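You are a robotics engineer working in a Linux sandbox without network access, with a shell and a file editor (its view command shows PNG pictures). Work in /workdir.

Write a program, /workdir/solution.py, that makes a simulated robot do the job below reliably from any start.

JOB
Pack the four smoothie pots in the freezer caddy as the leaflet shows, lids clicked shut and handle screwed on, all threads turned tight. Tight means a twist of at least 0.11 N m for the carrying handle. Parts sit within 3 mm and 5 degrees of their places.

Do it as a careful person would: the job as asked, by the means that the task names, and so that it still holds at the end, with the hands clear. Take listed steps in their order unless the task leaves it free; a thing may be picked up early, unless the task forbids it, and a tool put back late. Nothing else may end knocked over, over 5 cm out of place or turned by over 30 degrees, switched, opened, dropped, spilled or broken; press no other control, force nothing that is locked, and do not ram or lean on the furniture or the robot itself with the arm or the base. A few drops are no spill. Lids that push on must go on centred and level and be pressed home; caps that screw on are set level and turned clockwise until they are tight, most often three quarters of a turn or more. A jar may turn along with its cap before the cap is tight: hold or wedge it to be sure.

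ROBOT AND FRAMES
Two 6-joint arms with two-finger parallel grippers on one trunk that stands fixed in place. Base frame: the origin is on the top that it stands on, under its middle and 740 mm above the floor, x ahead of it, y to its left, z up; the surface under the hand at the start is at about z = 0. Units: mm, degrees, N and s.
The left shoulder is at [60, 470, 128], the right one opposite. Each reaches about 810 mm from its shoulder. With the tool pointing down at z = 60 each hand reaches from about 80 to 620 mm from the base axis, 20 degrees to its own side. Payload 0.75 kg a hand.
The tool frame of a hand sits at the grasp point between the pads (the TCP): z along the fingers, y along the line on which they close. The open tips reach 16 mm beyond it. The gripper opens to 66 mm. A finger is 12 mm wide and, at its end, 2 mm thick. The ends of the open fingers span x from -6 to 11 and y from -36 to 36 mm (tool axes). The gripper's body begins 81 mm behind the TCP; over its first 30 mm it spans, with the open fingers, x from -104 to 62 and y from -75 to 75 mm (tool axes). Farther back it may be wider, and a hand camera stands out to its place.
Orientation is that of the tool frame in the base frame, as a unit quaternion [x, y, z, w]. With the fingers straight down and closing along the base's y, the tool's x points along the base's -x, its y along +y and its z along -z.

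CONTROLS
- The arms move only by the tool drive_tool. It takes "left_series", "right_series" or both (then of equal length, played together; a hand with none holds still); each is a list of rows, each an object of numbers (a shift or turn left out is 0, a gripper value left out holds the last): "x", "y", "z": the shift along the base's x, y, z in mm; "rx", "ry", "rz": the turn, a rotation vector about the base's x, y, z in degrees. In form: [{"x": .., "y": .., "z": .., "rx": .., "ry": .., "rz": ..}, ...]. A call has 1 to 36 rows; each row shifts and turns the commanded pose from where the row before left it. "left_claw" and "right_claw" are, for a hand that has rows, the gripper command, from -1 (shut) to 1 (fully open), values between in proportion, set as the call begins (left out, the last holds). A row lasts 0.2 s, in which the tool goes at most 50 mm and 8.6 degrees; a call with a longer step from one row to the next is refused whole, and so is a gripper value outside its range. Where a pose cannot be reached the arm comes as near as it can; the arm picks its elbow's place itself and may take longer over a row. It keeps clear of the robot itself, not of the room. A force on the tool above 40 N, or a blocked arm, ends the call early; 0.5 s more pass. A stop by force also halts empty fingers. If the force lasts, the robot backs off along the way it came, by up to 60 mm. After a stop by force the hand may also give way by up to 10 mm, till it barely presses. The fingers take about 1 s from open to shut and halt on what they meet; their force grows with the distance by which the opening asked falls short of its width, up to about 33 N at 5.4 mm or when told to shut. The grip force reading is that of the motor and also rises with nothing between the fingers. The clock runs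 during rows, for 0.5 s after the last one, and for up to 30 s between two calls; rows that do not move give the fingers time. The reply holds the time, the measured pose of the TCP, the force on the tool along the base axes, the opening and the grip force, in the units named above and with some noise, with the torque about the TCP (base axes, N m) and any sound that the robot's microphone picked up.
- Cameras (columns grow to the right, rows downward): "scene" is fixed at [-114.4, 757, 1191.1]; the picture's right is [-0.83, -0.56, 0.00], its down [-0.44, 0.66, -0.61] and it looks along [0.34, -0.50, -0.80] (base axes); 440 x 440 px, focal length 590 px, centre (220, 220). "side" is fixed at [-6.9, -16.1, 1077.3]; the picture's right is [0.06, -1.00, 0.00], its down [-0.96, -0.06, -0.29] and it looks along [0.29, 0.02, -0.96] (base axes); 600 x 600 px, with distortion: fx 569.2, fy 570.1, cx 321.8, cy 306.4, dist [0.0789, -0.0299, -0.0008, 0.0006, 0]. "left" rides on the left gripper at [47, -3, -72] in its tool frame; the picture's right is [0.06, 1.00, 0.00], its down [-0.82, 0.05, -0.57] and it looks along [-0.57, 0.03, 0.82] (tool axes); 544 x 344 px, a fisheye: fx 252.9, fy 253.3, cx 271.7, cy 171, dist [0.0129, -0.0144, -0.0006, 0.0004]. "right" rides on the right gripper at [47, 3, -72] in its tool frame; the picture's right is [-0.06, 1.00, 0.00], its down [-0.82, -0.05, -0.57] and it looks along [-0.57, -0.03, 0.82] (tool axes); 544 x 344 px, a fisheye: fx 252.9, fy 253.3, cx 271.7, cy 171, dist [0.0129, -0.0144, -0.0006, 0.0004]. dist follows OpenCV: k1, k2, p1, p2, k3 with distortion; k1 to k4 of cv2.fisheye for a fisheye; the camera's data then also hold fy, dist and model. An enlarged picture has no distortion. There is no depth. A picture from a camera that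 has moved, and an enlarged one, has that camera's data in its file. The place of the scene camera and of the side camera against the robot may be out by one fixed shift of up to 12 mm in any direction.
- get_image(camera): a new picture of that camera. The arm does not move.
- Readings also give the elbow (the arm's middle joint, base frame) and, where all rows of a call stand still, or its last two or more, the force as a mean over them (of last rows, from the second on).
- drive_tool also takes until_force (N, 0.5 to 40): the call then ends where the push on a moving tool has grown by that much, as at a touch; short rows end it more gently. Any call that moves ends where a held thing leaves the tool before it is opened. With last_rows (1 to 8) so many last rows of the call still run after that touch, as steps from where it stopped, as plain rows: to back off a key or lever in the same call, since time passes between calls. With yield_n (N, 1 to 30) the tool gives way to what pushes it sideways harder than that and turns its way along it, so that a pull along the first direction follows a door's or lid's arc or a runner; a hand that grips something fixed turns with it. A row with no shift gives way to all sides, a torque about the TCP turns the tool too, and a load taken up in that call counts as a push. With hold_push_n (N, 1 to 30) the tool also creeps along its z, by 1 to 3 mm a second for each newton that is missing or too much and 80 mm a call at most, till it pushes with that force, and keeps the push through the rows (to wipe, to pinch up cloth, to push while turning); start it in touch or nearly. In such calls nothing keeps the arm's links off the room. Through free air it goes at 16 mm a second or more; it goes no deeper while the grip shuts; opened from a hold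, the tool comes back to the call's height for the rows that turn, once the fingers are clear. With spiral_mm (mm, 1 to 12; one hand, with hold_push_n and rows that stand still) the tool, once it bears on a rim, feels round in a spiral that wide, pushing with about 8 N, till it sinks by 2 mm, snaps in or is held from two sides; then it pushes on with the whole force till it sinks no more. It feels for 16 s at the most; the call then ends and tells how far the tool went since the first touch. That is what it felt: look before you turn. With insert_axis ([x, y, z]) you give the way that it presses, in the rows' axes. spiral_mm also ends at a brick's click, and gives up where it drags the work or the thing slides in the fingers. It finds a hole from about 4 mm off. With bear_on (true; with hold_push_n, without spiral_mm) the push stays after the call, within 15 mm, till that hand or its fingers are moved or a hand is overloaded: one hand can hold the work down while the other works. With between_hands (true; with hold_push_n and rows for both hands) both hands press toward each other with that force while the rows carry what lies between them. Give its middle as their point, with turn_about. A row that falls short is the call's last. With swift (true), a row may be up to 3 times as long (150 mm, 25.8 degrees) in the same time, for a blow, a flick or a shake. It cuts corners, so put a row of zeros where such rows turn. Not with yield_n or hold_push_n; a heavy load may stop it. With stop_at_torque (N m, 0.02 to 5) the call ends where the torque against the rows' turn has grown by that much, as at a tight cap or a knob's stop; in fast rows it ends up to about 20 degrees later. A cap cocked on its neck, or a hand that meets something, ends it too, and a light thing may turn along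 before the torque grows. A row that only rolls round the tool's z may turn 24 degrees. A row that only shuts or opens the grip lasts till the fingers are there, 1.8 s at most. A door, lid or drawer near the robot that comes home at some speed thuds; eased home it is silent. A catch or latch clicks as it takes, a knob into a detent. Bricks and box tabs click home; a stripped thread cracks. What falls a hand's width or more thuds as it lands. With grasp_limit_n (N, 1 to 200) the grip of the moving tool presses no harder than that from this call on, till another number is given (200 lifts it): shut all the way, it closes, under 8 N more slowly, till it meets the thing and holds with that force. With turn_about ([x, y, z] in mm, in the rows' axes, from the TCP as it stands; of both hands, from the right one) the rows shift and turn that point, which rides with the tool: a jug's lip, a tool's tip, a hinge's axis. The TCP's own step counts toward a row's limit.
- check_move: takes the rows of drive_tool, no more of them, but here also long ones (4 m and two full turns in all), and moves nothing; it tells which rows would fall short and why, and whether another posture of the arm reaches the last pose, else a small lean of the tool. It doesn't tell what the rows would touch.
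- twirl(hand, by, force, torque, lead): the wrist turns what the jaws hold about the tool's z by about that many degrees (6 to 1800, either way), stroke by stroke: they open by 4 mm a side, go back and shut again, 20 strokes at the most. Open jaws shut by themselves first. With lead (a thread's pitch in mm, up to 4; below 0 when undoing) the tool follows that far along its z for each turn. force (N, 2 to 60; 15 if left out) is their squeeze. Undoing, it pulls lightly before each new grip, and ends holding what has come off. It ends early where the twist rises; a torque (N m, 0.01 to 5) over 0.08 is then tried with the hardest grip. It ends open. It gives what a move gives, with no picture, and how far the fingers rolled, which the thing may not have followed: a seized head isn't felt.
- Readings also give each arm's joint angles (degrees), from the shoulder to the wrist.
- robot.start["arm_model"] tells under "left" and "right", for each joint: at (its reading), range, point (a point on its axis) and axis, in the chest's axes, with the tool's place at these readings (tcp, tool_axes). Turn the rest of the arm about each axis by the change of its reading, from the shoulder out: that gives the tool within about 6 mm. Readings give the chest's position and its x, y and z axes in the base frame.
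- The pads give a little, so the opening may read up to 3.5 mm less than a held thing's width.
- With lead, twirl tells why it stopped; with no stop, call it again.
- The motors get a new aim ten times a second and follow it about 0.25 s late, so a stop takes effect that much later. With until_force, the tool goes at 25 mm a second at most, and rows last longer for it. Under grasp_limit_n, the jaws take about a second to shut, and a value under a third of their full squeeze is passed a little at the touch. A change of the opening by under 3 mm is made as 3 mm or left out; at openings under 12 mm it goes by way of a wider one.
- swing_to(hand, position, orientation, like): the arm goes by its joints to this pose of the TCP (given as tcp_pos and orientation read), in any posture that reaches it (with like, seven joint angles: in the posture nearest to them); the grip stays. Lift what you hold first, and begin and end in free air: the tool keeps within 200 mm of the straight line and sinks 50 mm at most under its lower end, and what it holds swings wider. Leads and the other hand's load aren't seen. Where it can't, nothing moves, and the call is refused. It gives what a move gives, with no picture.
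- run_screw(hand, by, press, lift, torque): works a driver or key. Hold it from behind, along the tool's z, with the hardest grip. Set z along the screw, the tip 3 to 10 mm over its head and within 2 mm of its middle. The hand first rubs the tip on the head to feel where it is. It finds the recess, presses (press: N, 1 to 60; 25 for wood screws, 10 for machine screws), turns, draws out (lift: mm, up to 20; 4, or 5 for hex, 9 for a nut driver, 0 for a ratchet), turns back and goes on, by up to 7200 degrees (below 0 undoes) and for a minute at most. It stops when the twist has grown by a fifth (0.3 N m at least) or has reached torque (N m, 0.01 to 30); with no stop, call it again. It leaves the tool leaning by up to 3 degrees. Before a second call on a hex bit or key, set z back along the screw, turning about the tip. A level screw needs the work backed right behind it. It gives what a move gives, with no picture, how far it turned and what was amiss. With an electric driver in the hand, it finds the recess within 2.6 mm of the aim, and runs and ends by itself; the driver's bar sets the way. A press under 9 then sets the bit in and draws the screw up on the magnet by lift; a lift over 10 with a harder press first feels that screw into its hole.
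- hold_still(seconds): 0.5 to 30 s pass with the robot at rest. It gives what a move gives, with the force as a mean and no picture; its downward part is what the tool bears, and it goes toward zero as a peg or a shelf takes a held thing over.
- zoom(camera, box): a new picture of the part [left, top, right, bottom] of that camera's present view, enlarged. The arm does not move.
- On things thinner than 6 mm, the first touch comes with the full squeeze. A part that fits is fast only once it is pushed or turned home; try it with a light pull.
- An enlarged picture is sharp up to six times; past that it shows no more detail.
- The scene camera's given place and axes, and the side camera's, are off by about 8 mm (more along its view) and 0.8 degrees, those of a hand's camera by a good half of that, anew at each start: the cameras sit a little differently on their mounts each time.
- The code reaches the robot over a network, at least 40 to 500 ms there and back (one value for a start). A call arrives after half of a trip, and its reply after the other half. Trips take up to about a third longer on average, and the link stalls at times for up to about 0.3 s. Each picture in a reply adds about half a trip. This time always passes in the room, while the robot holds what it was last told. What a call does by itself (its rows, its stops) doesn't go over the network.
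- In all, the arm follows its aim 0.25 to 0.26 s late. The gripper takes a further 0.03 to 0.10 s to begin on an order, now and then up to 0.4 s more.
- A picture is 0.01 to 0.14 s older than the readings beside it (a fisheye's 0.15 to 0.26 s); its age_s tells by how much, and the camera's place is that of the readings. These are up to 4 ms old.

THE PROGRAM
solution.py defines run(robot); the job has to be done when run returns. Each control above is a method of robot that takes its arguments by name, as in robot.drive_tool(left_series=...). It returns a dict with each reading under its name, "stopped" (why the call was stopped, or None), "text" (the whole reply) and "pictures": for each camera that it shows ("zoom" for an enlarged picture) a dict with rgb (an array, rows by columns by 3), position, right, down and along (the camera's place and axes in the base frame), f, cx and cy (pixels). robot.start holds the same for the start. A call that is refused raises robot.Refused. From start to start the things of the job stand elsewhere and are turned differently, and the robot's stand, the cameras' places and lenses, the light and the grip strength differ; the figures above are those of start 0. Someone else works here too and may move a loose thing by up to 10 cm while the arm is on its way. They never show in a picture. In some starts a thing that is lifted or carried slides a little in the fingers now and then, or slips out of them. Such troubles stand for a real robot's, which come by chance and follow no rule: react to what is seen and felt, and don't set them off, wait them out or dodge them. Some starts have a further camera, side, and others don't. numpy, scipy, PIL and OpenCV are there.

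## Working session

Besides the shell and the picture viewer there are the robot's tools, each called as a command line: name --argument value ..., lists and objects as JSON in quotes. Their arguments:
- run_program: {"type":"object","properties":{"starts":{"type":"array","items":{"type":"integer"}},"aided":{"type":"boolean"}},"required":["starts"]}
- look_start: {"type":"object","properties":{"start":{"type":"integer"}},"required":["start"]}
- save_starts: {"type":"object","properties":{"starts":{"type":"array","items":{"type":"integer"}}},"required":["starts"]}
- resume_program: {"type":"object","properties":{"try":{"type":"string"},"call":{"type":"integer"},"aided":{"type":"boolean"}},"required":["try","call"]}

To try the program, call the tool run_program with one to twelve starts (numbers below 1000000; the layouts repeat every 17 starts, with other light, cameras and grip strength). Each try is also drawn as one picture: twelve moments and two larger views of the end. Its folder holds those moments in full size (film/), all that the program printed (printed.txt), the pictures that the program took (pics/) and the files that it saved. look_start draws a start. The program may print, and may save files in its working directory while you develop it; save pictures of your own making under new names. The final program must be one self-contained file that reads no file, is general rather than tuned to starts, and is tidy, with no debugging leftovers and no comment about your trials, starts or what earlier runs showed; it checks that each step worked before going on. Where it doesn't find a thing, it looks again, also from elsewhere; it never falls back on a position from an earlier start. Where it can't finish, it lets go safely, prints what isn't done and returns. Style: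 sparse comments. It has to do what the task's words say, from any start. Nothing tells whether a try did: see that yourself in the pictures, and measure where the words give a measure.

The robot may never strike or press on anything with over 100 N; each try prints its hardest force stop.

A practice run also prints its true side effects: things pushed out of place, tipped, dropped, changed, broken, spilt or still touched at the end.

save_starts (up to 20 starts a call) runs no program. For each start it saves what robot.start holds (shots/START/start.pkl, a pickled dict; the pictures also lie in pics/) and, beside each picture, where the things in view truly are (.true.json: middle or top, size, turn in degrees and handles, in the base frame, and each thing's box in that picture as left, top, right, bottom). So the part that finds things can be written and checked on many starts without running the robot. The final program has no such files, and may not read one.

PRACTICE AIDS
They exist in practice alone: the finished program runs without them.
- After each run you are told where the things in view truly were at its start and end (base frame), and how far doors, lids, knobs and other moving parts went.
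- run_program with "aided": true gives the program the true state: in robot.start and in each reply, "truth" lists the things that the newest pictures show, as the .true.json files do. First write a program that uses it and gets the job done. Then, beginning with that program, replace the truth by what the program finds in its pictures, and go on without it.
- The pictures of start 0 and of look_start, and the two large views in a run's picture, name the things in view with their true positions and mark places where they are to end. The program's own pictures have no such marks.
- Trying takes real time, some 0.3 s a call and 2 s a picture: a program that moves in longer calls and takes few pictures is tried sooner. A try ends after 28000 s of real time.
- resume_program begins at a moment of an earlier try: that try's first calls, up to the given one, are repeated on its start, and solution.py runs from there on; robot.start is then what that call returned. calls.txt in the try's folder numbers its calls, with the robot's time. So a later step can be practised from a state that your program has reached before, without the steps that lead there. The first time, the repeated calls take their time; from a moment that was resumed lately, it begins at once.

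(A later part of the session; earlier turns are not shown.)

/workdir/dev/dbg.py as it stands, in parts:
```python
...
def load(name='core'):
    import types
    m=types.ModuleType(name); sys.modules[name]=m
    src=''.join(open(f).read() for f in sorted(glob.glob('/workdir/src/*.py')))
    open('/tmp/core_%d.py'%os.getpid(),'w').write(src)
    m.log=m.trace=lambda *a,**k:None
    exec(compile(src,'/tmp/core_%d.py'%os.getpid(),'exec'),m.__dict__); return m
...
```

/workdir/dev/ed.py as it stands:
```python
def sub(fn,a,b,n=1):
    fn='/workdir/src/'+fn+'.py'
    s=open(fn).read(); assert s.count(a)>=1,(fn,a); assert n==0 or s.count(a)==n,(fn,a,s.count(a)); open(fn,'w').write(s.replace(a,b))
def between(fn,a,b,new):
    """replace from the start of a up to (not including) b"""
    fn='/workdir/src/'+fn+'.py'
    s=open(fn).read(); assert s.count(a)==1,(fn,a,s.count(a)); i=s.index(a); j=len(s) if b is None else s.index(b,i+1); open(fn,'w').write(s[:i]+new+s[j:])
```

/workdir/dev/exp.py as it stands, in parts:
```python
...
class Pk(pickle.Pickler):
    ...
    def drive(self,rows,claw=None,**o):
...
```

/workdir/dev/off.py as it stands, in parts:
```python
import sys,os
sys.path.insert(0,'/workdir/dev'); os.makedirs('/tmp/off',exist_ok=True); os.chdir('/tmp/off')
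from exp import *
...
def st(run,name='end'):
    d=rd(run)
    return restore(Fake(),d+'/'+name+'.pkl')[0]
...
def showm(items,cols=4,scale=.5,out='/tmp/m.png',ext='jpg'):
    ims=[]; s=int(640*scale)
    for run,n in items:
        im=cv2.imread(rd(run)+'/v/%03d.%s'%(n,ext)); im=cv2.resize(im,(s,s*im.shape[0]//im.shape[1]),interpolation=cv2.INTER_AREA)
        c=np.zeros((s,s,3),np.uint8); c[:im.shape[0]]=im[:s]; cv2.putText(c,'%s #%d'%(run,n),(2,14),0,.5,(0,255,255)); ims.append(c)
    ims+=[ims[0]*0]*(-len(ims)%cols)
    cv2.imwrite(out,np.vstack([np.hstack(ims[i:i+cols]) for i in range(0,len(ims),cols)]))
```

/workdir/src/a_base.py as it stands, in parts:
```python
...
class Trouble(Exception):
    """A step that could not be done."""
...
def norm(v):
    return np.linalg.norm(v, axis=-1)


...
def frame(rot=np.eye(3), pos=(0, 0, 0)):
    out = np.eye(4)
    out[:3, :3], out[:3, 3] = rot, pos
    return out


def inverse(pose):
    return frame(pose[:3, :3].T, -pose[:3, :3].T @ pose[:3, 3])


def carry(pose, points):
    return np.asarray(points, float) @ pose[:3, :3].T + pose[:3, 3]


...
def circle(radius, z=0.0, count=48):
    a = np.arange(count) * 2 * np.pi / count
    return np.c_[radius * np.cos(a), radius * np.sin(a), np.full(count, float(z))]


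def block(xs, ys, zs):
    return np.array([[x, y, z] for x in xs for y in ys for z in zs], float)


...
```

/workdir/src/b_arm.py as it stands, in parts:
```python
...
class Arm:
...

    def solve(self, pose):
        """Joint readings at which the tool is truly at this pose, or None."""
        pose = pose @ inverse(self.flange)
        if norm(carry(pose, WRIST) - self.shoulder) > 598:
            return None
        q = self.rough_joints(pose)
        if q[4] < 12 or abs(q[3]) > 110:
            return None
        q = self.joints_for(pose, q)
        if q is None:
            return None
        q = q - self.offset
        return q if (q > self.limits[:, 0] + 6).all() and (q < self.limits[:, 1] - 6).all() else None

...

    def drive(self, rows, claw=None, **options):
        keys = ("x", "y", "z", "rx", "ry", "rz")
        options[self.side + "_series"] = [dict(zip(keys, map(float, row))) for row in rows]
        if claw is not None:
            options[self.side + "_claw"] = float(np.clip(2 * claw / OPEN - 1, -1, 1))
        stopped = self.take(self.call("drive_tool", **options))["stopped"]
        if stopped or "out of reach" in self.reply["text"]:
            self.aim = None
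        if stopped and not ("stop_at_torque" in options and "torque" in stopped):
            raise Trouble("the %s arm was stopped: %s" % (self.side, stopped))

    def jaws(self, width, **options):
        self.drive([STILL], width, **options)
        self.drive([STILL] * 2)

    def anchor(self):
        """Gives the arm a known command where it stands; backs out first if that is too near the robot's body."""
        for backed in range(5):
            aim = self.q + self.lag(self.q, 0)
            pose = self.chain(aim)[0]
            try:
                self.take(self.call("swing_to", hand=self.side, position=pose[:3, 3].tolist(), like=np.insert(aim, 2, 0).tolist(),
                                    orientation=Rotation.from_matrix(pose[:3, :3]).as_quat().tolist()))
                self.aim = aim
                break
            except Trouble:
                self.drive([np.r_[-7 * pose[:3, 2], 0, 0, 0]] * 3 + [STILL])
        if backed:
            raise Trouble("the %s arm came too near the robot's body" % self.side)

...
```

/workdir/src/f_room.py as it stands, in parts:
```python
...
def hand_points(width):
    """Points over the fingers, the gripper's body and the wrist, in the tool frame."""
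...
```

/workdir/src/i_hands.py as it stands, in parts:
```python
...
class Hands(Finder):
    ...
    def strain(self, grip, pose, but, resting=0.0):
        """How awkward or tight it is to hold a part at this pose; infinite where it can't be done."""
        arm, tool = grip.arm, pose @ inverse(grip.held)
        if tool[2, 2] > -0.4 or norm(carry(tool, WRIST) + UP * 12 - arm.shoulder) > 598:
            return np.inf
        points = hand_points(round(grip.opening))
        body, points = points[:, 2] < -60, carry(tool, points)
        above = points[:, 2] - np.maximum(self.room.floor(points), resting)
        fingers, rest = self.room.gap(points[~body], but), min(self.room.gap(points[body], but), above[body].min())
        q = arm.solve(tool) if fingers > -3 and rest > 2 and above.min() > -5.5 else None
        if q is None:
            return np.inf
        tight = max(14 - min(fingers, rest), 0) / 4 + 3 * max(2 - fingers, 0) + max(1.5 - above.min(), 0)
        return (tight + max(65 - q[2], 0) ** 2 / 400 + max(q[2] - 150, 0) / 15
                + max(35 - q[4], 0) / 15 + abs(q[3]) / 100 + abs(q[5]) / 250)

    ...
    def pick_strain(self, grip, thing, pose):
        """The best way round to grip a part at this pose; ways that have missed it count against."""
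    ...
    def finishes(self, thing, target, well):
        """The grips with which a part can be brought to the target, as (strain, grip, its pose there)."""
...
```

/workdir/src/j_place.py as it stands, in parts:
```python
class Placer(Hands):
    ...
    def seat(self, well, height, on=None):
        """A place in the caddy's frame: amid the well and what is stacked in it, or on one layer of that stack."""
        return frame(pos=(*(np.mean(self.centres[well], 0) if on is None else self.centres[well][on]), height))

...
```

View /tmp/m.png

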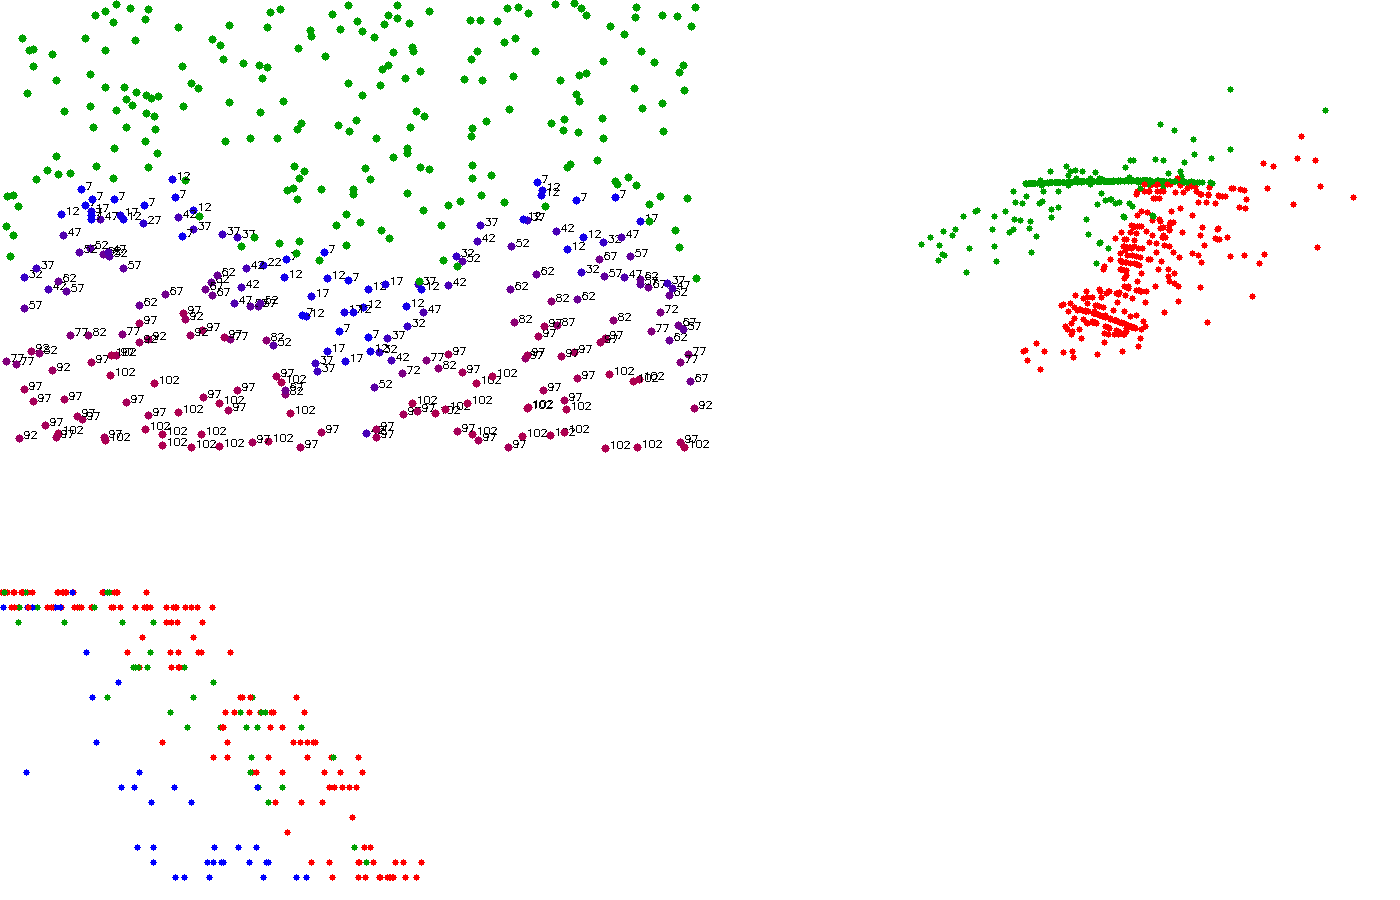

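```bash
cd /workdir/dev && cat > /tmp/p3.py <<'EOF'
import sys; sys.path.insert(0,'/workdir/dev')
from off import *
out=pickle.load(open('/tmp/probe2.pkl','rb'))
J=st((37,2)); A={a.side:a for a in J.arms}
print(A['left'].points, A['left'].home)
hp=hand_points(66)
def g(pose,side,cols,hp=hp):
    P=carry(pose,hp); s=np.array([60,470*A[side].sign])
    rr=norm(P[:,:2]-s)
    return min(np.maximum(rr-R,P[:,2]-T).min() for R,T in cols)
hit=[o for o in out if o[7]]; free=[o for o in out if not o[7]]
G=np.array([g(o[5],o[0],[(73,175)]) for o in hit]); F=np.array([g(o[5],o[0],[(73,175)]) for o in free])
print('hit',np.percentile(G,[0,5,25,50,75,95,100]),'free',np.percentile(F,[0,5,25,50]))
# sphere model: point in tool frame vs. point on shoulder axis
from scipy.optimize import least_squares
H=np.array([o[5] for o in hit]); S=np.array([[60,470*A[o[0]].sign,0] for o in hit])
Hf=np.array([o[5] for o in free]); Sf=np.array([[60,470*A[o[0]].sign,0] for o in free])
im=np.full((900,1400,3),255,np.uint8)
for o,gg in zip(hit,G):
    cv2.circle(im,(int((o[3]+150)/300*700),int(450-gg*6)),3,(int(max(0,255-o[5][2,3]*2.2)),0,int(min(255,o[5][2,3]*2.2))),-1)
    cv2.circle(im,(700+int((o[2]*A[o[0]].sign+110)/145*700),int(450-gg*6)),3,(int(max(0,255-o[5][2,3]*2.2)),0,int(min(255,o[5][2,3]*2.2))),-1)
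for y in range(-60,70,10): cv2.line(im,(0,450-y*6),(1400,450-y*6),(200,200,200)); cv2.putText(im,str(y),(0,450-y*6),0,.4,(0,0,0))
cv2.imwrite('/tmp/m.png',im)
EOF
python /tmp/p3.py
```

```text
[[ 60.  470.   80. ]
 [ 60.  470.  128. ]
 [117.3 422.8 424.7]
 [271.7 295.7 425.1]
 [349.  232.2 425.3]
 [348.1 232.9 320.6]] [[ -1.     0.    -0.01 347.3 ]
 [  0.     1.     0.01 233.6 ]
 [  0.01   0.01  -1.   225.6 ]
 [  0.     0.     0.     1.  ]]
hit [-56.14 -26.5  -11.05   0.69   9.13  28.34  42.35] free [-35.81 -10.98  29.2   48.84]
```

View /tmp/m.png

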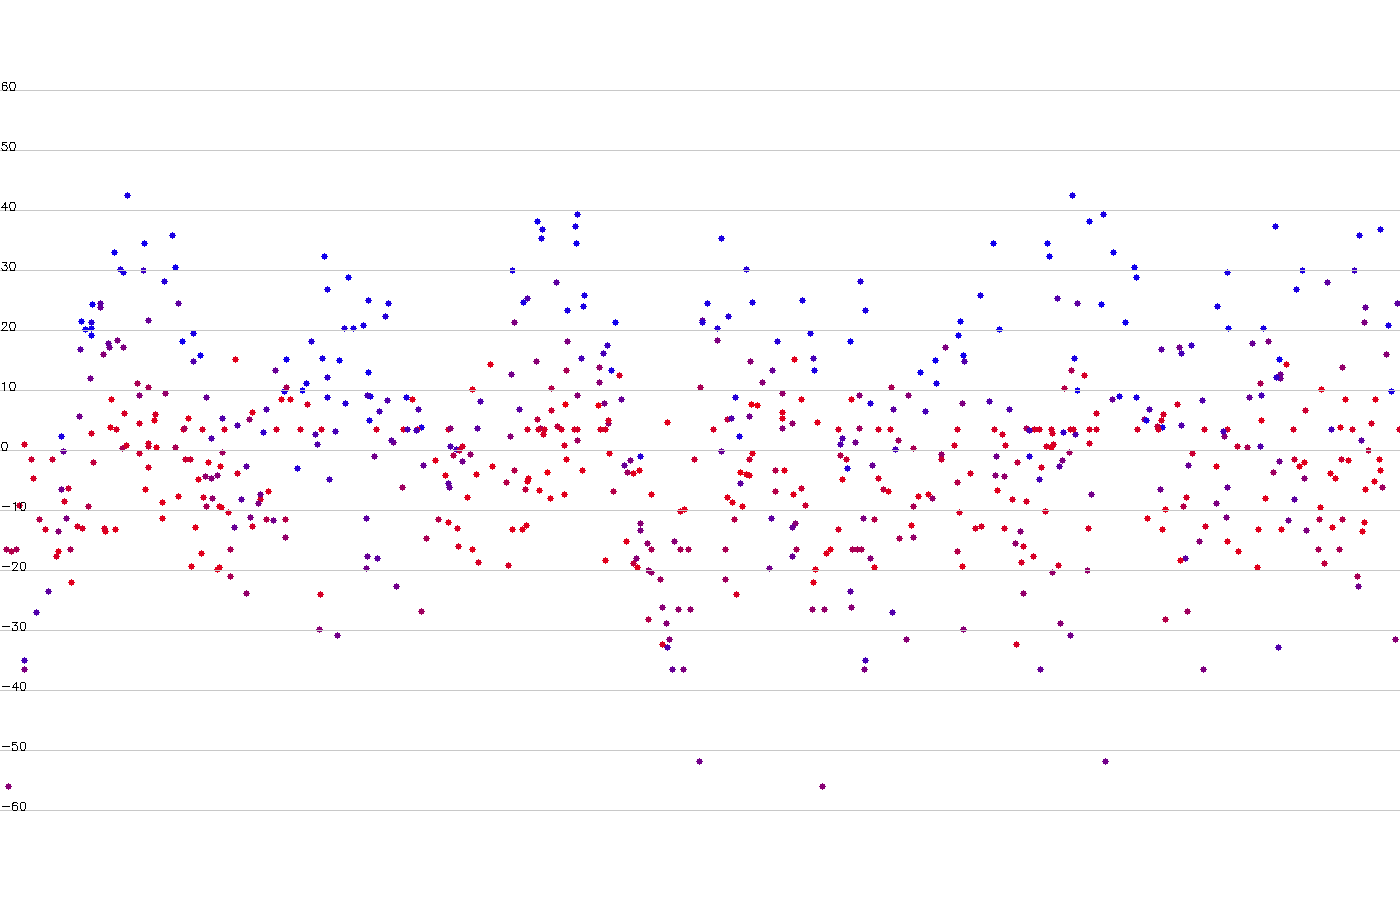

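```bash
cd /workdir/dev && cat > /tmp/p4.py <<'EOF'
import sys; sys.path.insert(0,'/workdir/dev')
from off import *
out=pickle.load(open('/tmp/probe2.pkl','rb'))
J=st((37,2)); A={a.side:a for a in J.arms}
from scipy.optimize import least_squares
P=np.array([o[5] for o in out]).copy(); hit=np.array([o[7]>0 for o in out])
for p,o in zip(P,out): p[:2,3]-=[60,470*A[o[0]].sign]
# shoulder axis in tool frame
def model(v,nh,nb):
    hs=v[:4*nh].reshape(nh,4); bs=v[4*nh:].reshape(nb,2)
    hs=np.r_[hs,hs*[1,-1,1,1]]
    W=np.einsum('nij,kj->nki',P[:,:3,:3],hs[:,:3])+P[:,None,:3,3]
    B=np.c_[np.zeros((nb,2)),bs[:,0]]
    d=norm(W[:,:,None]-B)-hs[None,:,3,None]-bs[:,1]
    return d.reshape(len(P),-1).min(1)
def res(v,nh,nb):
    g=model(v,nh,nb); return np.where(hit,g,np.minimum(g,0))
rng=np.random.default_rng(0)
for nh,nb in((1,1),(1,2),(2,1),(2,2),(3,2),(2,3),(3,3)):
    best=None
    for k in range(25):
        v=np.r_[np.c_[rng.uniform(-40,40,nh),rng.uniform(0,60,nh),rng.uniform(-130,-30,nh),rng.uniform(20,50,nh)].ravel(),np.c_[rng.uniform(0,150,nb),rng.uniform(50,90,nb)].ravel()]
        r=least_squares(res,v,args=(nh,nb),loss='soft_l1',max_nfev=80)
        if best is None or r.cost<best.cost: best=r
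    e=res(best.x,nh,nb)
    print(nh,nb,'rms',e[hit].std().round(2),'max',e[hit].max().round(1),e.min().round(1),best.x[:4*nh].reshape(nh,4).round(),best.x[4*nh:].round())
EOF
python /tmp/p4.py
```

```text
1 1 rms 6.06 max 25.2 -19.2 [[  1.  32. -28. 381.]] [  19. -228.]
1 2 rms 6.06 max 25.2 -19.2 [[  1.  32. -28. -81.]] [ 19. 234.  27.  81.]
2 1 rms 5.86 max 25.0 -17.5 [[  0.  34. -33.  66.]
 [ 10.  14.  14.  42.]] [23. 86.]
2 2 rms 5.88 max 24.8 -17.1 [[ 18.  25.  10.  37.]
 [  0.  35. -34.  67.]] [ 4. 60. 24. 85.]
3 2 rms 5.47 max 13.4 -15.1 [[ 46.   0. -85.  29.]
 [ -0.  37. -28.  45.]
 [  8.  12.  19.  25.]] [ 20. 104.   0.  63.]
2 3 rms 5.88 max 24.9 -17.0 [[ -0.  35. -34.  67.]
 [ 22.  28.  14.  31.]] [ 5. 70. 53. 60. 23. 85.]
3 3 rms 5.51 max 14.3 -14.2 [[ 20.  -0. -87.  59.]
 [ 11.  46. -10.  32.]
 [ -9.  42. -19.  39.]] [ 24.  78.  80.  52.  12. 102.]
```

```bash
cd /workdir/dev && cat > /tmp/p5.py <<'EOF'
import sys; sys.path.insert(0,'/workdir/dev')
from off import *
out=pickle.load(open('/tmp/probe2.pkl','rb'))
J=st((37,2)); A={a.side:a for a in J.arms}
from scipy.optimize import least_squares
P=np.array([o[5] for o in out]).copy(); hit=np.array([o[7]>0 for o in out]); sg=np.array([A[o[0]].sign for o in out])
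for p,o in zip(P,out): p[:2,3]-=[60,470*A[o[0]].sign]
def model(v,nh,nb):
    hs=v[:4*nh].reshape(nh,4); bs=v[4*nh:].reshape(nb,4)
    hs=np.r_[hs,hs*[1,-1,1,1]]
    W=np.einsum('nij,kj->nki',P[:,:3,:3],hs[:,:3])+P[:,None,:3,3]
    W[...,1]*=sg[:,None]
    d=norm(W[:,:,None]-bs[:,:3])-hs[None,:,3,None]-bs[:,3]
    return d.reshape(len(P),-1).min(1)
def res(v,nh,nb):
    g=model(v,nh,nb); return np.where(hit,g,np.minimum(g,0))
rng=np.random.default_rng(0)
for nh,nb in((1,1),(1,2),(2,2),(2,3),(3,3),(3,4)):
    best=None
    for k in range(25):
        v=np.r_[np.c_[rng.uniform(-40,40,nh),rng.uniform(0,60,nh),rng.uniform(-130,-10,nh),rng.uniform(20,50,nh)].ravel(),np.c_[rng.uniform(-30,30,(nb,2)),rng.uniform(0,100,nb),rng.uniform(70,100,nb)].ravel()]
        r=least_squares(res,v,args=(nh,nb),loss='soft_l1',max_nfev=80)
        if best is None or r.cost<best.cost: best=r
    e=res(best.x,nh,nb)
    print(nh,nb,'rms',e[hit].std().round(2),'max',e[hit].max().round(1),e.min().round(1),best.x[:4*nh].reshape(nh,4).round(),best.x[4*nh:].reshape(nb,4).round())
im=np.full((700,1400,3),255,np.uint8)
best=np.array([1,32,-28,60,0,0,19,93.]); e=res(best,1,1)
for o,gg in zip(out,e):
    if not o[7]: continue
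    c=(int(max(0,255-o[5][2,3]*2.2)),0,int(min(255,o[5][2,3]*2.2)))
    cv2.circle(im,(int((o[3]+150)/300*700),int(350-gg*10)),3,c,-1)
    cv2.circle(im,(700+int((o[2]*A[o[0]].sign+110)/145*700),int(350-gg*10)),3,c,-1)
cv2.imwrite('/tmp/m.png',im)
EOF
python /tmp/p5.py
```

```text
1 1 rms 5.79 max 23.5 -17.6 [[  1.  32. -24.  63.]] [[-4.  5. 13. 95.]]
1 2 rms 5.21 max 24.2 -15.1 [[  1.  32. -25.  45.]] [[-16.  16.  12. 122.]
 [ 39. -27.  37.  61.]]
2 2 rms 4.94 max 24.5 -14.4 [[ -0.  34. -29.  92.]
 [ 32.  35.  15.  49.]] [[ 38. -25.  39.  15.]
 [-17.  17.  13.  75.]]
2 3 rms 4.21 max 11.8 -15.5 [[   -1.    29.  -100. 20449.]
 [    1.    35.   -11. 20415.]] [[   -15.    -37.     39. -20313.]
 [    52.     25.     43. -20327.]
 [    44.    -33.     33. -20321.]]
3 3 rms 3.88 max 10.9 -10.8 [[   -0.    39.   -23. -1567.]
 [   76.    30.   -65. -1615.]
 [   32.    44.    21. -1611.]] [[  39.  -26.   34. 1670.]
 [ -19.  -34.   40. 1675.]
 [  46.   26.   44. 1662.]]
3 4 rms 4.07 max 11.7 -14.4 [[  1.  34.  -7.  17.]
 [ -1.  38. -32.  25.]
 [ 67.  24. -67. -17.]] [[ 44. -35.  37.  70.]
 [-17. -36.  42.  83.]
 [ 49.  24.  41.  72.]
 [-34.  24.  89.  71.]]
```

View /tmp/m.png

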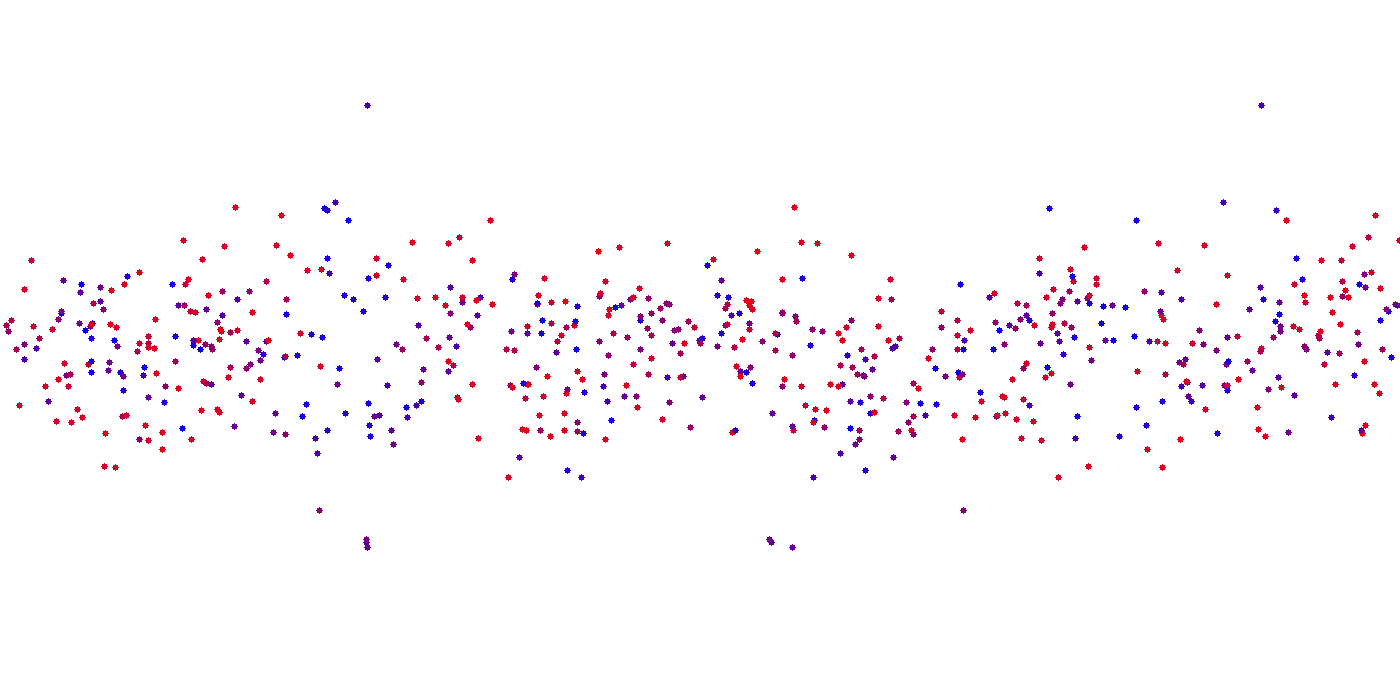

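```bash
cd /workdir && nproc && free -g | head -2 && ls shots | tr '\n' ' ' && python - <<'EOF'
import json,glob,numpy as np
for s in range(17):
    T={}
    for f in glob.glob('/workdir/shots/%d/**/*.true.json'%s,recursive=True):
        d=json.load(open(f)); L=d if isinstance(d,list) else d.get('things',d)
        for t in L:
            c=t.get('centre') or t.get('middle') or t.get('top'); T[(t['name'],round(c[0]),round(c[1]))]=c
    o=sorted((round(np.hypot(c[0]-60,abs(c[1])-470)),k) for k,c in T.items())[:2]; o2=sorted((round(np.hypot(c[0],c[1])),k) for k,c in T.items())[:1]
    print(s,o,o2,[k for k in T if 'caddy' in k[0]])
print(L[0])
EOF
```

```text
2
               total        used        free      shared  buff/cache   available
Mem:               3           0           3           0           0           3
0 1 10 11 12 13 14 15 16 2 3 4 5 6 7 8 9 0 [(182, ('pot lid', 209, 365)), (248, ('pot lid', 199, 265))] [(209, ('mango cube', 133, -161))] [('freezer caddy', 251, 6)]
1 [(174, ('pot lid', 207, 376)), (250, ('frozen raspberry block', 267, -329))] [(234, ('pot lid', 140, 188))] [('freezer caddy', 358, -32)]
2 [(162, ('pot lid', 73, 309)), (172, ('pot lid', 231, 487))] [(298, ('mango cube', 275, -115))] [('freezer caddy', 322, 50)]
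3 [(182, ('pot lid', 240, 441)), (250, ('pot lid', 260, 320))] [(147, ('mango cube', 119, -86))] [('freezer caddy', 348, 46)]
4 [(211, ('frozen spinach block', 234, -350)), (220, ('pot lid', 18, 254))] [(238, ('mango cube', 170, -166))] [('freezer caddy', 348, 15)]
5 [(165, ('pot lid', 55, 305)), (183, ('freezer pot', 221, 383))] [(209, ('freezer caddy', 209, 8))] [('freezer caddy', 209, 8)]
6 [(185, ('frozen spinach block', 224, -384)), (206, ('pot lid', 253, 399))] [(224, ('pot lid', 134, 179))] [('freezer caddy', 354, -44)]
7 [(199, ('pot lid', 202, 330)), (231, ('frozen spinach block', 276, -387))] [(313, ('pot lid', 202, 239))] [('freezer caddy', 374, -49)]
8 [(158, ('pot lid', 217, 489)), (201, ('pot lid', 229, 361))] [(298, ('mango cube', 275, -115))] [('freezer caddy', 378, 63)]
9 [(153, ('pot lid', 47, 318)), (241, ('frozen spinach block', 230, -299))] [(208, ('freezer caddy', 208, 11))] [('freezer caddy', 208, 11)]
10 [(170, ('pot lid', 228, 498)), (209, ('pot lid', 202, 316))] [(189, ('mango cube', 144, -123))] [('freezer caddy', 359, 59)]
11 [(213, ('pot lid', 128, 268)), (227, ('pot lid', 249, 344))] [(290, ('mango cube', 191, -218))] [('freezer caddy', 372, -41)]
12 [(181, ('pot lid', 197, 351)), (218, ('pot lid', 113, 259))] [(213, ('mango cube', 178, -117))] [('freezer caddy', 368, 58)]
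13 [(165, ('pot lid', 204, 390)), (186, ('banana chunk', 201, -348))] [(205, ('pot lid', 87, 186))] [('freezer caddy', 351, -44)]
14 [(177, ('pot lid', 229, 417)), (246, ('pot lid', 232, 294))] [(321, ('mango cube', 275, -165))] [('freezer caddy', 355, 6)]
15 [(157, ('pot lid', 1, 325)), (173, ('pot lid', 221, 408))] [(236, ('mango cube', 165, -169))] [('freezer caddy', 296, 1)]
16 [(178, ('pot lid', 236, 446)), (236, ('pot lid', 241, 319))] [(298, ('mango cube', 275, -115))] [('freezer caddy', 344, 53)]
{'name': 'freezer caddy', 'centre': [344.0, 53.0, 24.0], 'size': [190.0, 190.0, 48.0], 'yaw': -86.0, 'tilt': 0, 'foot_top_z': [0.0, 48.0], 'box': [75, -24, 285, 163]}
```

```bash
cd /workdir/dev && python - <<'EOF'
from ed import *
sub('b_arm','''    def solve(self, pose):
''','''    def elbow_room(self, pose):
        """About how far the fingers stay from where the robot stops them short of its shoulder."""
        return norm(carry(pose, block([0], [-32, 32], [-28])) - (*self.shoulder[:2], 19)).min() - 153

    def solve(self, pose):
'''.replace('elbow_room','shoulder_gap'))
sub('b_arm','''        if norm(carry(pose, WRIST) - self.shoulder) > 598:
            return None
        q = self.rough''','''        if norm(carry(pose, WRIST) - self.shoulder) > 598 or self.shoulder_gap(pose) < -3:
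            return None
        q = self.rough''')
sub('b_arm','''            raise Trouble("the %s arm was stopped: %s" % (self.side, stopped))
''','''            raise Trouble("the %s arm was stopped: %s" % (self.side, stopped))
        if "meet the robot's body" in self.reply["text"] and not backing:
            self.back_out()
            raise Trouble("the %s arm came too near the robot's body" % self.side)

    def back_out(self):
        self.drive([np.r_[-8 * self.pose[:3, 2], 0, 0, 0]] * 4 + [STILL], backing=True)
''')
sub('b_arm','def drive(self, rows, claw=None, **options):','def drive(self, rows, claw=None, backing=False, **options):')
sub('b_arm','''                self.drive([np.r_[-7 * pose[:3, 2], 0, 0, 0]] * 3 + [STILL])
''','''                self.back_out()
''')
sub('i_hands','''        return (tight + max(65''','''        return (tight + max(25 - arm.shoulder_gap(tool), 0) / 3 + max(65''')
EOF
sed -i 's/        return (tight + max(25 - arm.shoulder_gap(tool), 0) \/ 3 + max(65 - q\[2\], 0) \*\* 2 \/ 400 + max(q\[2\] - 150, 0) \/ 15/        return (tight + max(25 - arm.shoulder_gap(tool), 0) \/ 3 + max(65 - q[2], 0) ** 2 \/ 400 + max(q[2] - 150, 0) \/ 15/' ../src/i_hands.py
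cat > /tmp/t.py <<'EOF'
import sys; sys.path.insert(0,'/workdir/dev')
from off import *
J=st((36,2),'s20')
lid=[t for t in J.room.things if t.kind is LID and not t.well][0]
for p in [(231,487),(217,489),(47,318),(1,325),(204,390),(228,498),(73,309),(55,305)]:
    lid.pose=frame(pos=(*p,6)); lid.measured=True; lid.missed=[]
    fin=J.finishes(lid,J.seat('purple',77.5,1),'purple')
    o=[]
    for last,grip,end in fin:
        f,pose=J.pick_strain(grip,lid,lid.pose)
        if f<np.inf:
            tool=pose@inverse(grip.held); q=grip.arm.solve(tool)
            o.append((round(f+last,1),grip.arm.side,grip.lean,round(grip.arm.shoulder_gap(tool)),q.round()))
    print(p,sorted(o,key=lambda x:x[0])[:2])
EOF
python /tmp/t.py
```

```text
(231, 487) [(np.float64(7.9), 'left', 0, 24, array([ -7., -18., 153.,   3.,  45.,  -0.])), (np.float64(12.1), 'left', -16, 1, array([-22., -10., 148.,  17.,  54.,  36.]))]
(217, 489) [(np.float64(12.5), 'left', 0, 11, array([ -8., -21., 156.,   3.,  46.,  -0.])), (np.float64(16.7), 'left', 8, 5, array([ -8., -28., 161.,   3.,  40.,  -1.]))]
(47, 318) [(np.float64(14.4), 'left', 0, 5, array([ 93., -23., 156.,   3.,  46.,  -0.]))]
(1, 325) [(np.float64(3.3), 'left', -24, 25, array([111.,  -1., 141.,   3.,  64.,  -0.])), (np.float64(3.7), 'left', -16, 20, array([111.,  -8., 146.,   3.,  58.,  -0.]))]
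(204, 390) [(np.float64(7.1), 'left', -24, 22, array([ 21.,  -1., 140.,   9.,  64.,   9.])), (np.float64(10.3), 'left', 0, 17, array([ 28., -20., 154.,   3.,  45.,  -0.]))]
(228, 498) [(np.float64(6.7), 'left', -24, 15, array([  3.,  -1., 141.,  -9.,  63., -19.])), (np.float64(6.9), 'left', -16, 11, array([ -1.,  -7., 145.,  -6.,  57., -24.]))]
(73, 309) [(np.float64(2.1), 'left', -16, 25, array([ 84.,  -7., 145.,   3.,  58.,  -0.])), (np.float64(3.2), 'left', -8, 20, array([ 84., -14., 150.,   3.,  52.,  -0.]))]
(55, 305) [(np.float64(10.2), 'left', 0, 17, array([ 90., -20., 154.,   3.,  45.,  -0.])), (np.float64(12.5), 'left', -24, -2, array([110.,  -5., 145., -15.,  60., -28.]))]
```

```bash
cd /workdir && for s in 0 3; do echo "## $s"; grep -n "" runs/036_start$s/out.txt | sed -n '/INJECTED/,$p' | tail -42 | cut -c1-230; done
```

```text
## 0
18: 102 INJECTED pot [-90.92 -34.32 105.62]
19: 103 TROUBLE injected slip
20: 108   caddy 417 419 [0.11 0.02 0.17 0.02 0.06 0.  ]
21: 108 search pot on_deck [(array([305., -28.,  45.]), 1), (array([218., -43.,  45.]), 1), (array([290.,  59.,  45.]), 1), (array([203.,  44.,  45.]), 1)]
22: 111   inspect pot 0.76 [307.36 -27.35  45.12] tilt 17.3 #10
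23: 113   inspect pot 0.51 [306.57 -27.22  44.55] tilt 15.7 #11
24: 113 plan pot direct 0.34923736830411073 ('right', 0) relay inf False
25: 115   above 0.47 [-2.17 -3.59 -0.58 -0.03  0.18  0.62] #12
26: 121   gripped [ 0.65  0.59  0.14  0.11 -0.37  0.07] w 0.0 [ 64.89  24.64  88.31 -12.6   56.79  47.2 ]
27: 121 TROUBLE the pot is not between the fingers
28: 125   caddy 409 411 [-1.37 -0.3   0.12 -0.01  0.25 -0.02]
29: 127   caddy 233 234 [ 1.   -0.05  0.25  0.04  0.17  0.04]
30: 127   seated pot 0.22 [-1.35 -0.81 -0.03] tilt 0.8 yaw 0.0 right 8 #13
31: 129   inspect pot 0.77 [301.18 -30.43  43.7 ] tilt 1.7 #14
32: 131   inspect pot 0.53 [301.08 -29.84  43.67] tilt 2.3 #15
33: 131 plan pot direct 0.04810052773172339 ('right', 0) relay inf False
34: 133   above 0.4 [-0.24  0.9   0.04  0.08 -0.01 -0.09] #16
35: 139   gripped [ 0.21 -0.11 -0.63  0.11 -0.23  0.08] w 0.0 [61.23 33.2  72.   -0.99 76.4   3.3 ]
36: 139 TROUBLE the pot is not between the fingers
37: 139 FAILED pot in the green well the pot is not between the fingers
38: 139 end []
## 3
29: 125   reference 0.66 [-0.2   0.17 -0.01  0.01 -0.05 -0.07] #14
30: 129   in hand 0.6 w 51.8 [-0.03  0.07  0.03  0.   -0.    0.05] #15
31: 129   caddy 215 221 [ 0.33 -0.12  0.11  0.04  0.05  0.08]
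32: 129   load at [ 0.11 -1.72 82.03] TRUE [ 0. -2. 82.]
33: 133   in hand 0.61 w 51.8 [-0.03  0.04  0.01  0.05 -0.04 -0.04] #16
34: 133   caddy 163 182 [-0.34  0.13  0.3   0.11  0.12 -0.02]
35: 133   load at [-0.69 -0.16 26.19] TRUE [-1. -0. 26.]
36: 133   lined up [ 0.2  -0.62 -1.19 -0.04  0.21 -0.05] [55.38 41.63 51.74 -0.58 76.74 -1.13]
37: 137   in hand 0.5 w 51.8 [-0.31  0.06 -0.1   0.06 -0.83 -0.02] #17
38: 137   caddy 142 169 [ 0.15 -0.01  0.33 -0.02  0.06 -0.05]
39: 137   load at [-0.04 -0.08 15.14] TRUE [ 0. -0. 15.]
40: 137   pot down 15.035932285735043 [  0.08  -0.09 -15.19  -0.48  -0.18   0.01]
41: 139   pot down 8 [-0.55  0.02 -9.62 -0.37 -0.03  0.05]
42: 141   pot down 1.5 [ 0.2  -0.05 -0.83 -0.68 -0.13  0.06]
43: 148   caddy 188 191 [0.09 0.09 0.19 0.11 0.09 0.06]
44: 148   seated pot 0.55 [-0.63 -0.43  0.19] tilt 0.3 yaw -0.0 left 8 TRUE [0. 0. 0.] #18
45: 148 === STEP 4 pot in the pink well t=286 real 287
46: 150   inspect pot 0.85 [343.92 321.26  38.09] tilt 0.3 #19
47: 152   inspect pot 0.8 [344.09 321.2   38.18] tilt 0.5 #20
48: 152 plan pot direct 0.08482692497292556 ('left', 0) relay inf False
49: 154   above 0.83 [-0.24  0.11  0.19 -0.01 -0.11  0.21] #21
50: 159   gripped [ 0.75  0.09 -0.42 -0.2  -0.24 -0.1 ] w 52.4 [ 28.39   2.18 120.31  -0.61  55.61  -0.5 ]
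51: 160   reference 0.68 [-0.63  0.14 -0.29  0.22 -0.11 -0.02] #22
52: 163 INJECTED pot [-95.14 -19.94 114.66]
53: 164 TROUBLE injected slip
54: 169   caddy 406 416 [ 0.47  0.02  0.15  0.07 -0.07  0.04]
55: 169 search pot on_deck [(array([299.,  90.,  45.]), 1), (array([301.,   2.,  45.]), 1)]
56: 171   inspect pot 0.7 [300.14  94.5   43.04] tilt 2.0 #23
57: 173   inspect pot 0.44 [299.45  94.28  42.92] tilt 1.7 #24
58: 173 plan pot direct 0.7981551143553022 ('left', 8) relay inf False
59: 175   above 0.22 [ 2.2  -0.04  1.28 -0.12  0.09  0.01] #25
60: 175 TROUBLE the pot is no longer where it was
61: 181   caddy 407 414 [-0.18  0.09  0.07  0.06 -0.08 -0.02]
62: 183   caddy 340 351 [-0.34 -0.37  0.09  0.09 -0.01 -0.06]
63: 183   seated pot 0.18 [ 0.86  1.64 -0.05] tilt 0.6 yaw -0.0 left 0 #26
64: 185   inspect pot 0.68 [299.13  94.95  42.99] tilt 3.0 #27
65: 187   inspect pot 0.43 [299.69  94.92  42.98] tilt 3.0 #28
66: 187 plan pot direct 1.0159342932556161 ('left', 8) relay inf False
67: 189   above 0.25 [ 0.89 -4.39  0.27 -0.07 -0.24 -0.1 ] #29
68: 189 TROUBLE the pot is no longer where it was
69: 189 FAILED pot in the pink well the pot is no longer where it was
70: 189 end []
```

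```bash
cd /workdir/dev && python - <<'EOF'
from off import *
showm([((36,0),10),((36,0),11),((36,0),14),((36,3),23),((36,3),24),((36,3),18),((36,3),19),((36,3),20)],cols=4,scale=.55)
EOF
ls /workdir/runs/036_start0 /workdir/runs/036_start0/pics | head -60
```

```text
/workdir/runs/036_start0:
calls.txt
end.pkl
film
film.png
out.txt
pics
printed.txt
s00.pkl
s01.pkl
s02.pkl
solution.py
trace.txt
v

/workdir/runs/036_start0/pics:
000_left.json
000_left.png
000_right.json
000_right.png
000_scene.json
000_scene.png
000_side.json
000_side.png
007_left.json
007_left.png
010_zoom.json
010_zoom.png
012_zoom.json
012_zoom.png
015_zoom.json
015_zoom.png
017_zoom.json
017_zoom.png
020_zoom.json
020_zoom.png
023_zoom.json
023_zoom.png
027_zoom.json
027_zoom.png
029_zoom.json
029_zoom.png
032_zoom.json
032_zoom.png
034_zoom.json
034_zoom.png
037_zoom.json
037_zoom.png
039_zoom.json
039_zoom.png
043_right.json
043_right.png
045_right.json
045_right.png
048_right.json
048_right.png
050_right.json
050_right.png
055_right.json
055_right.png
```

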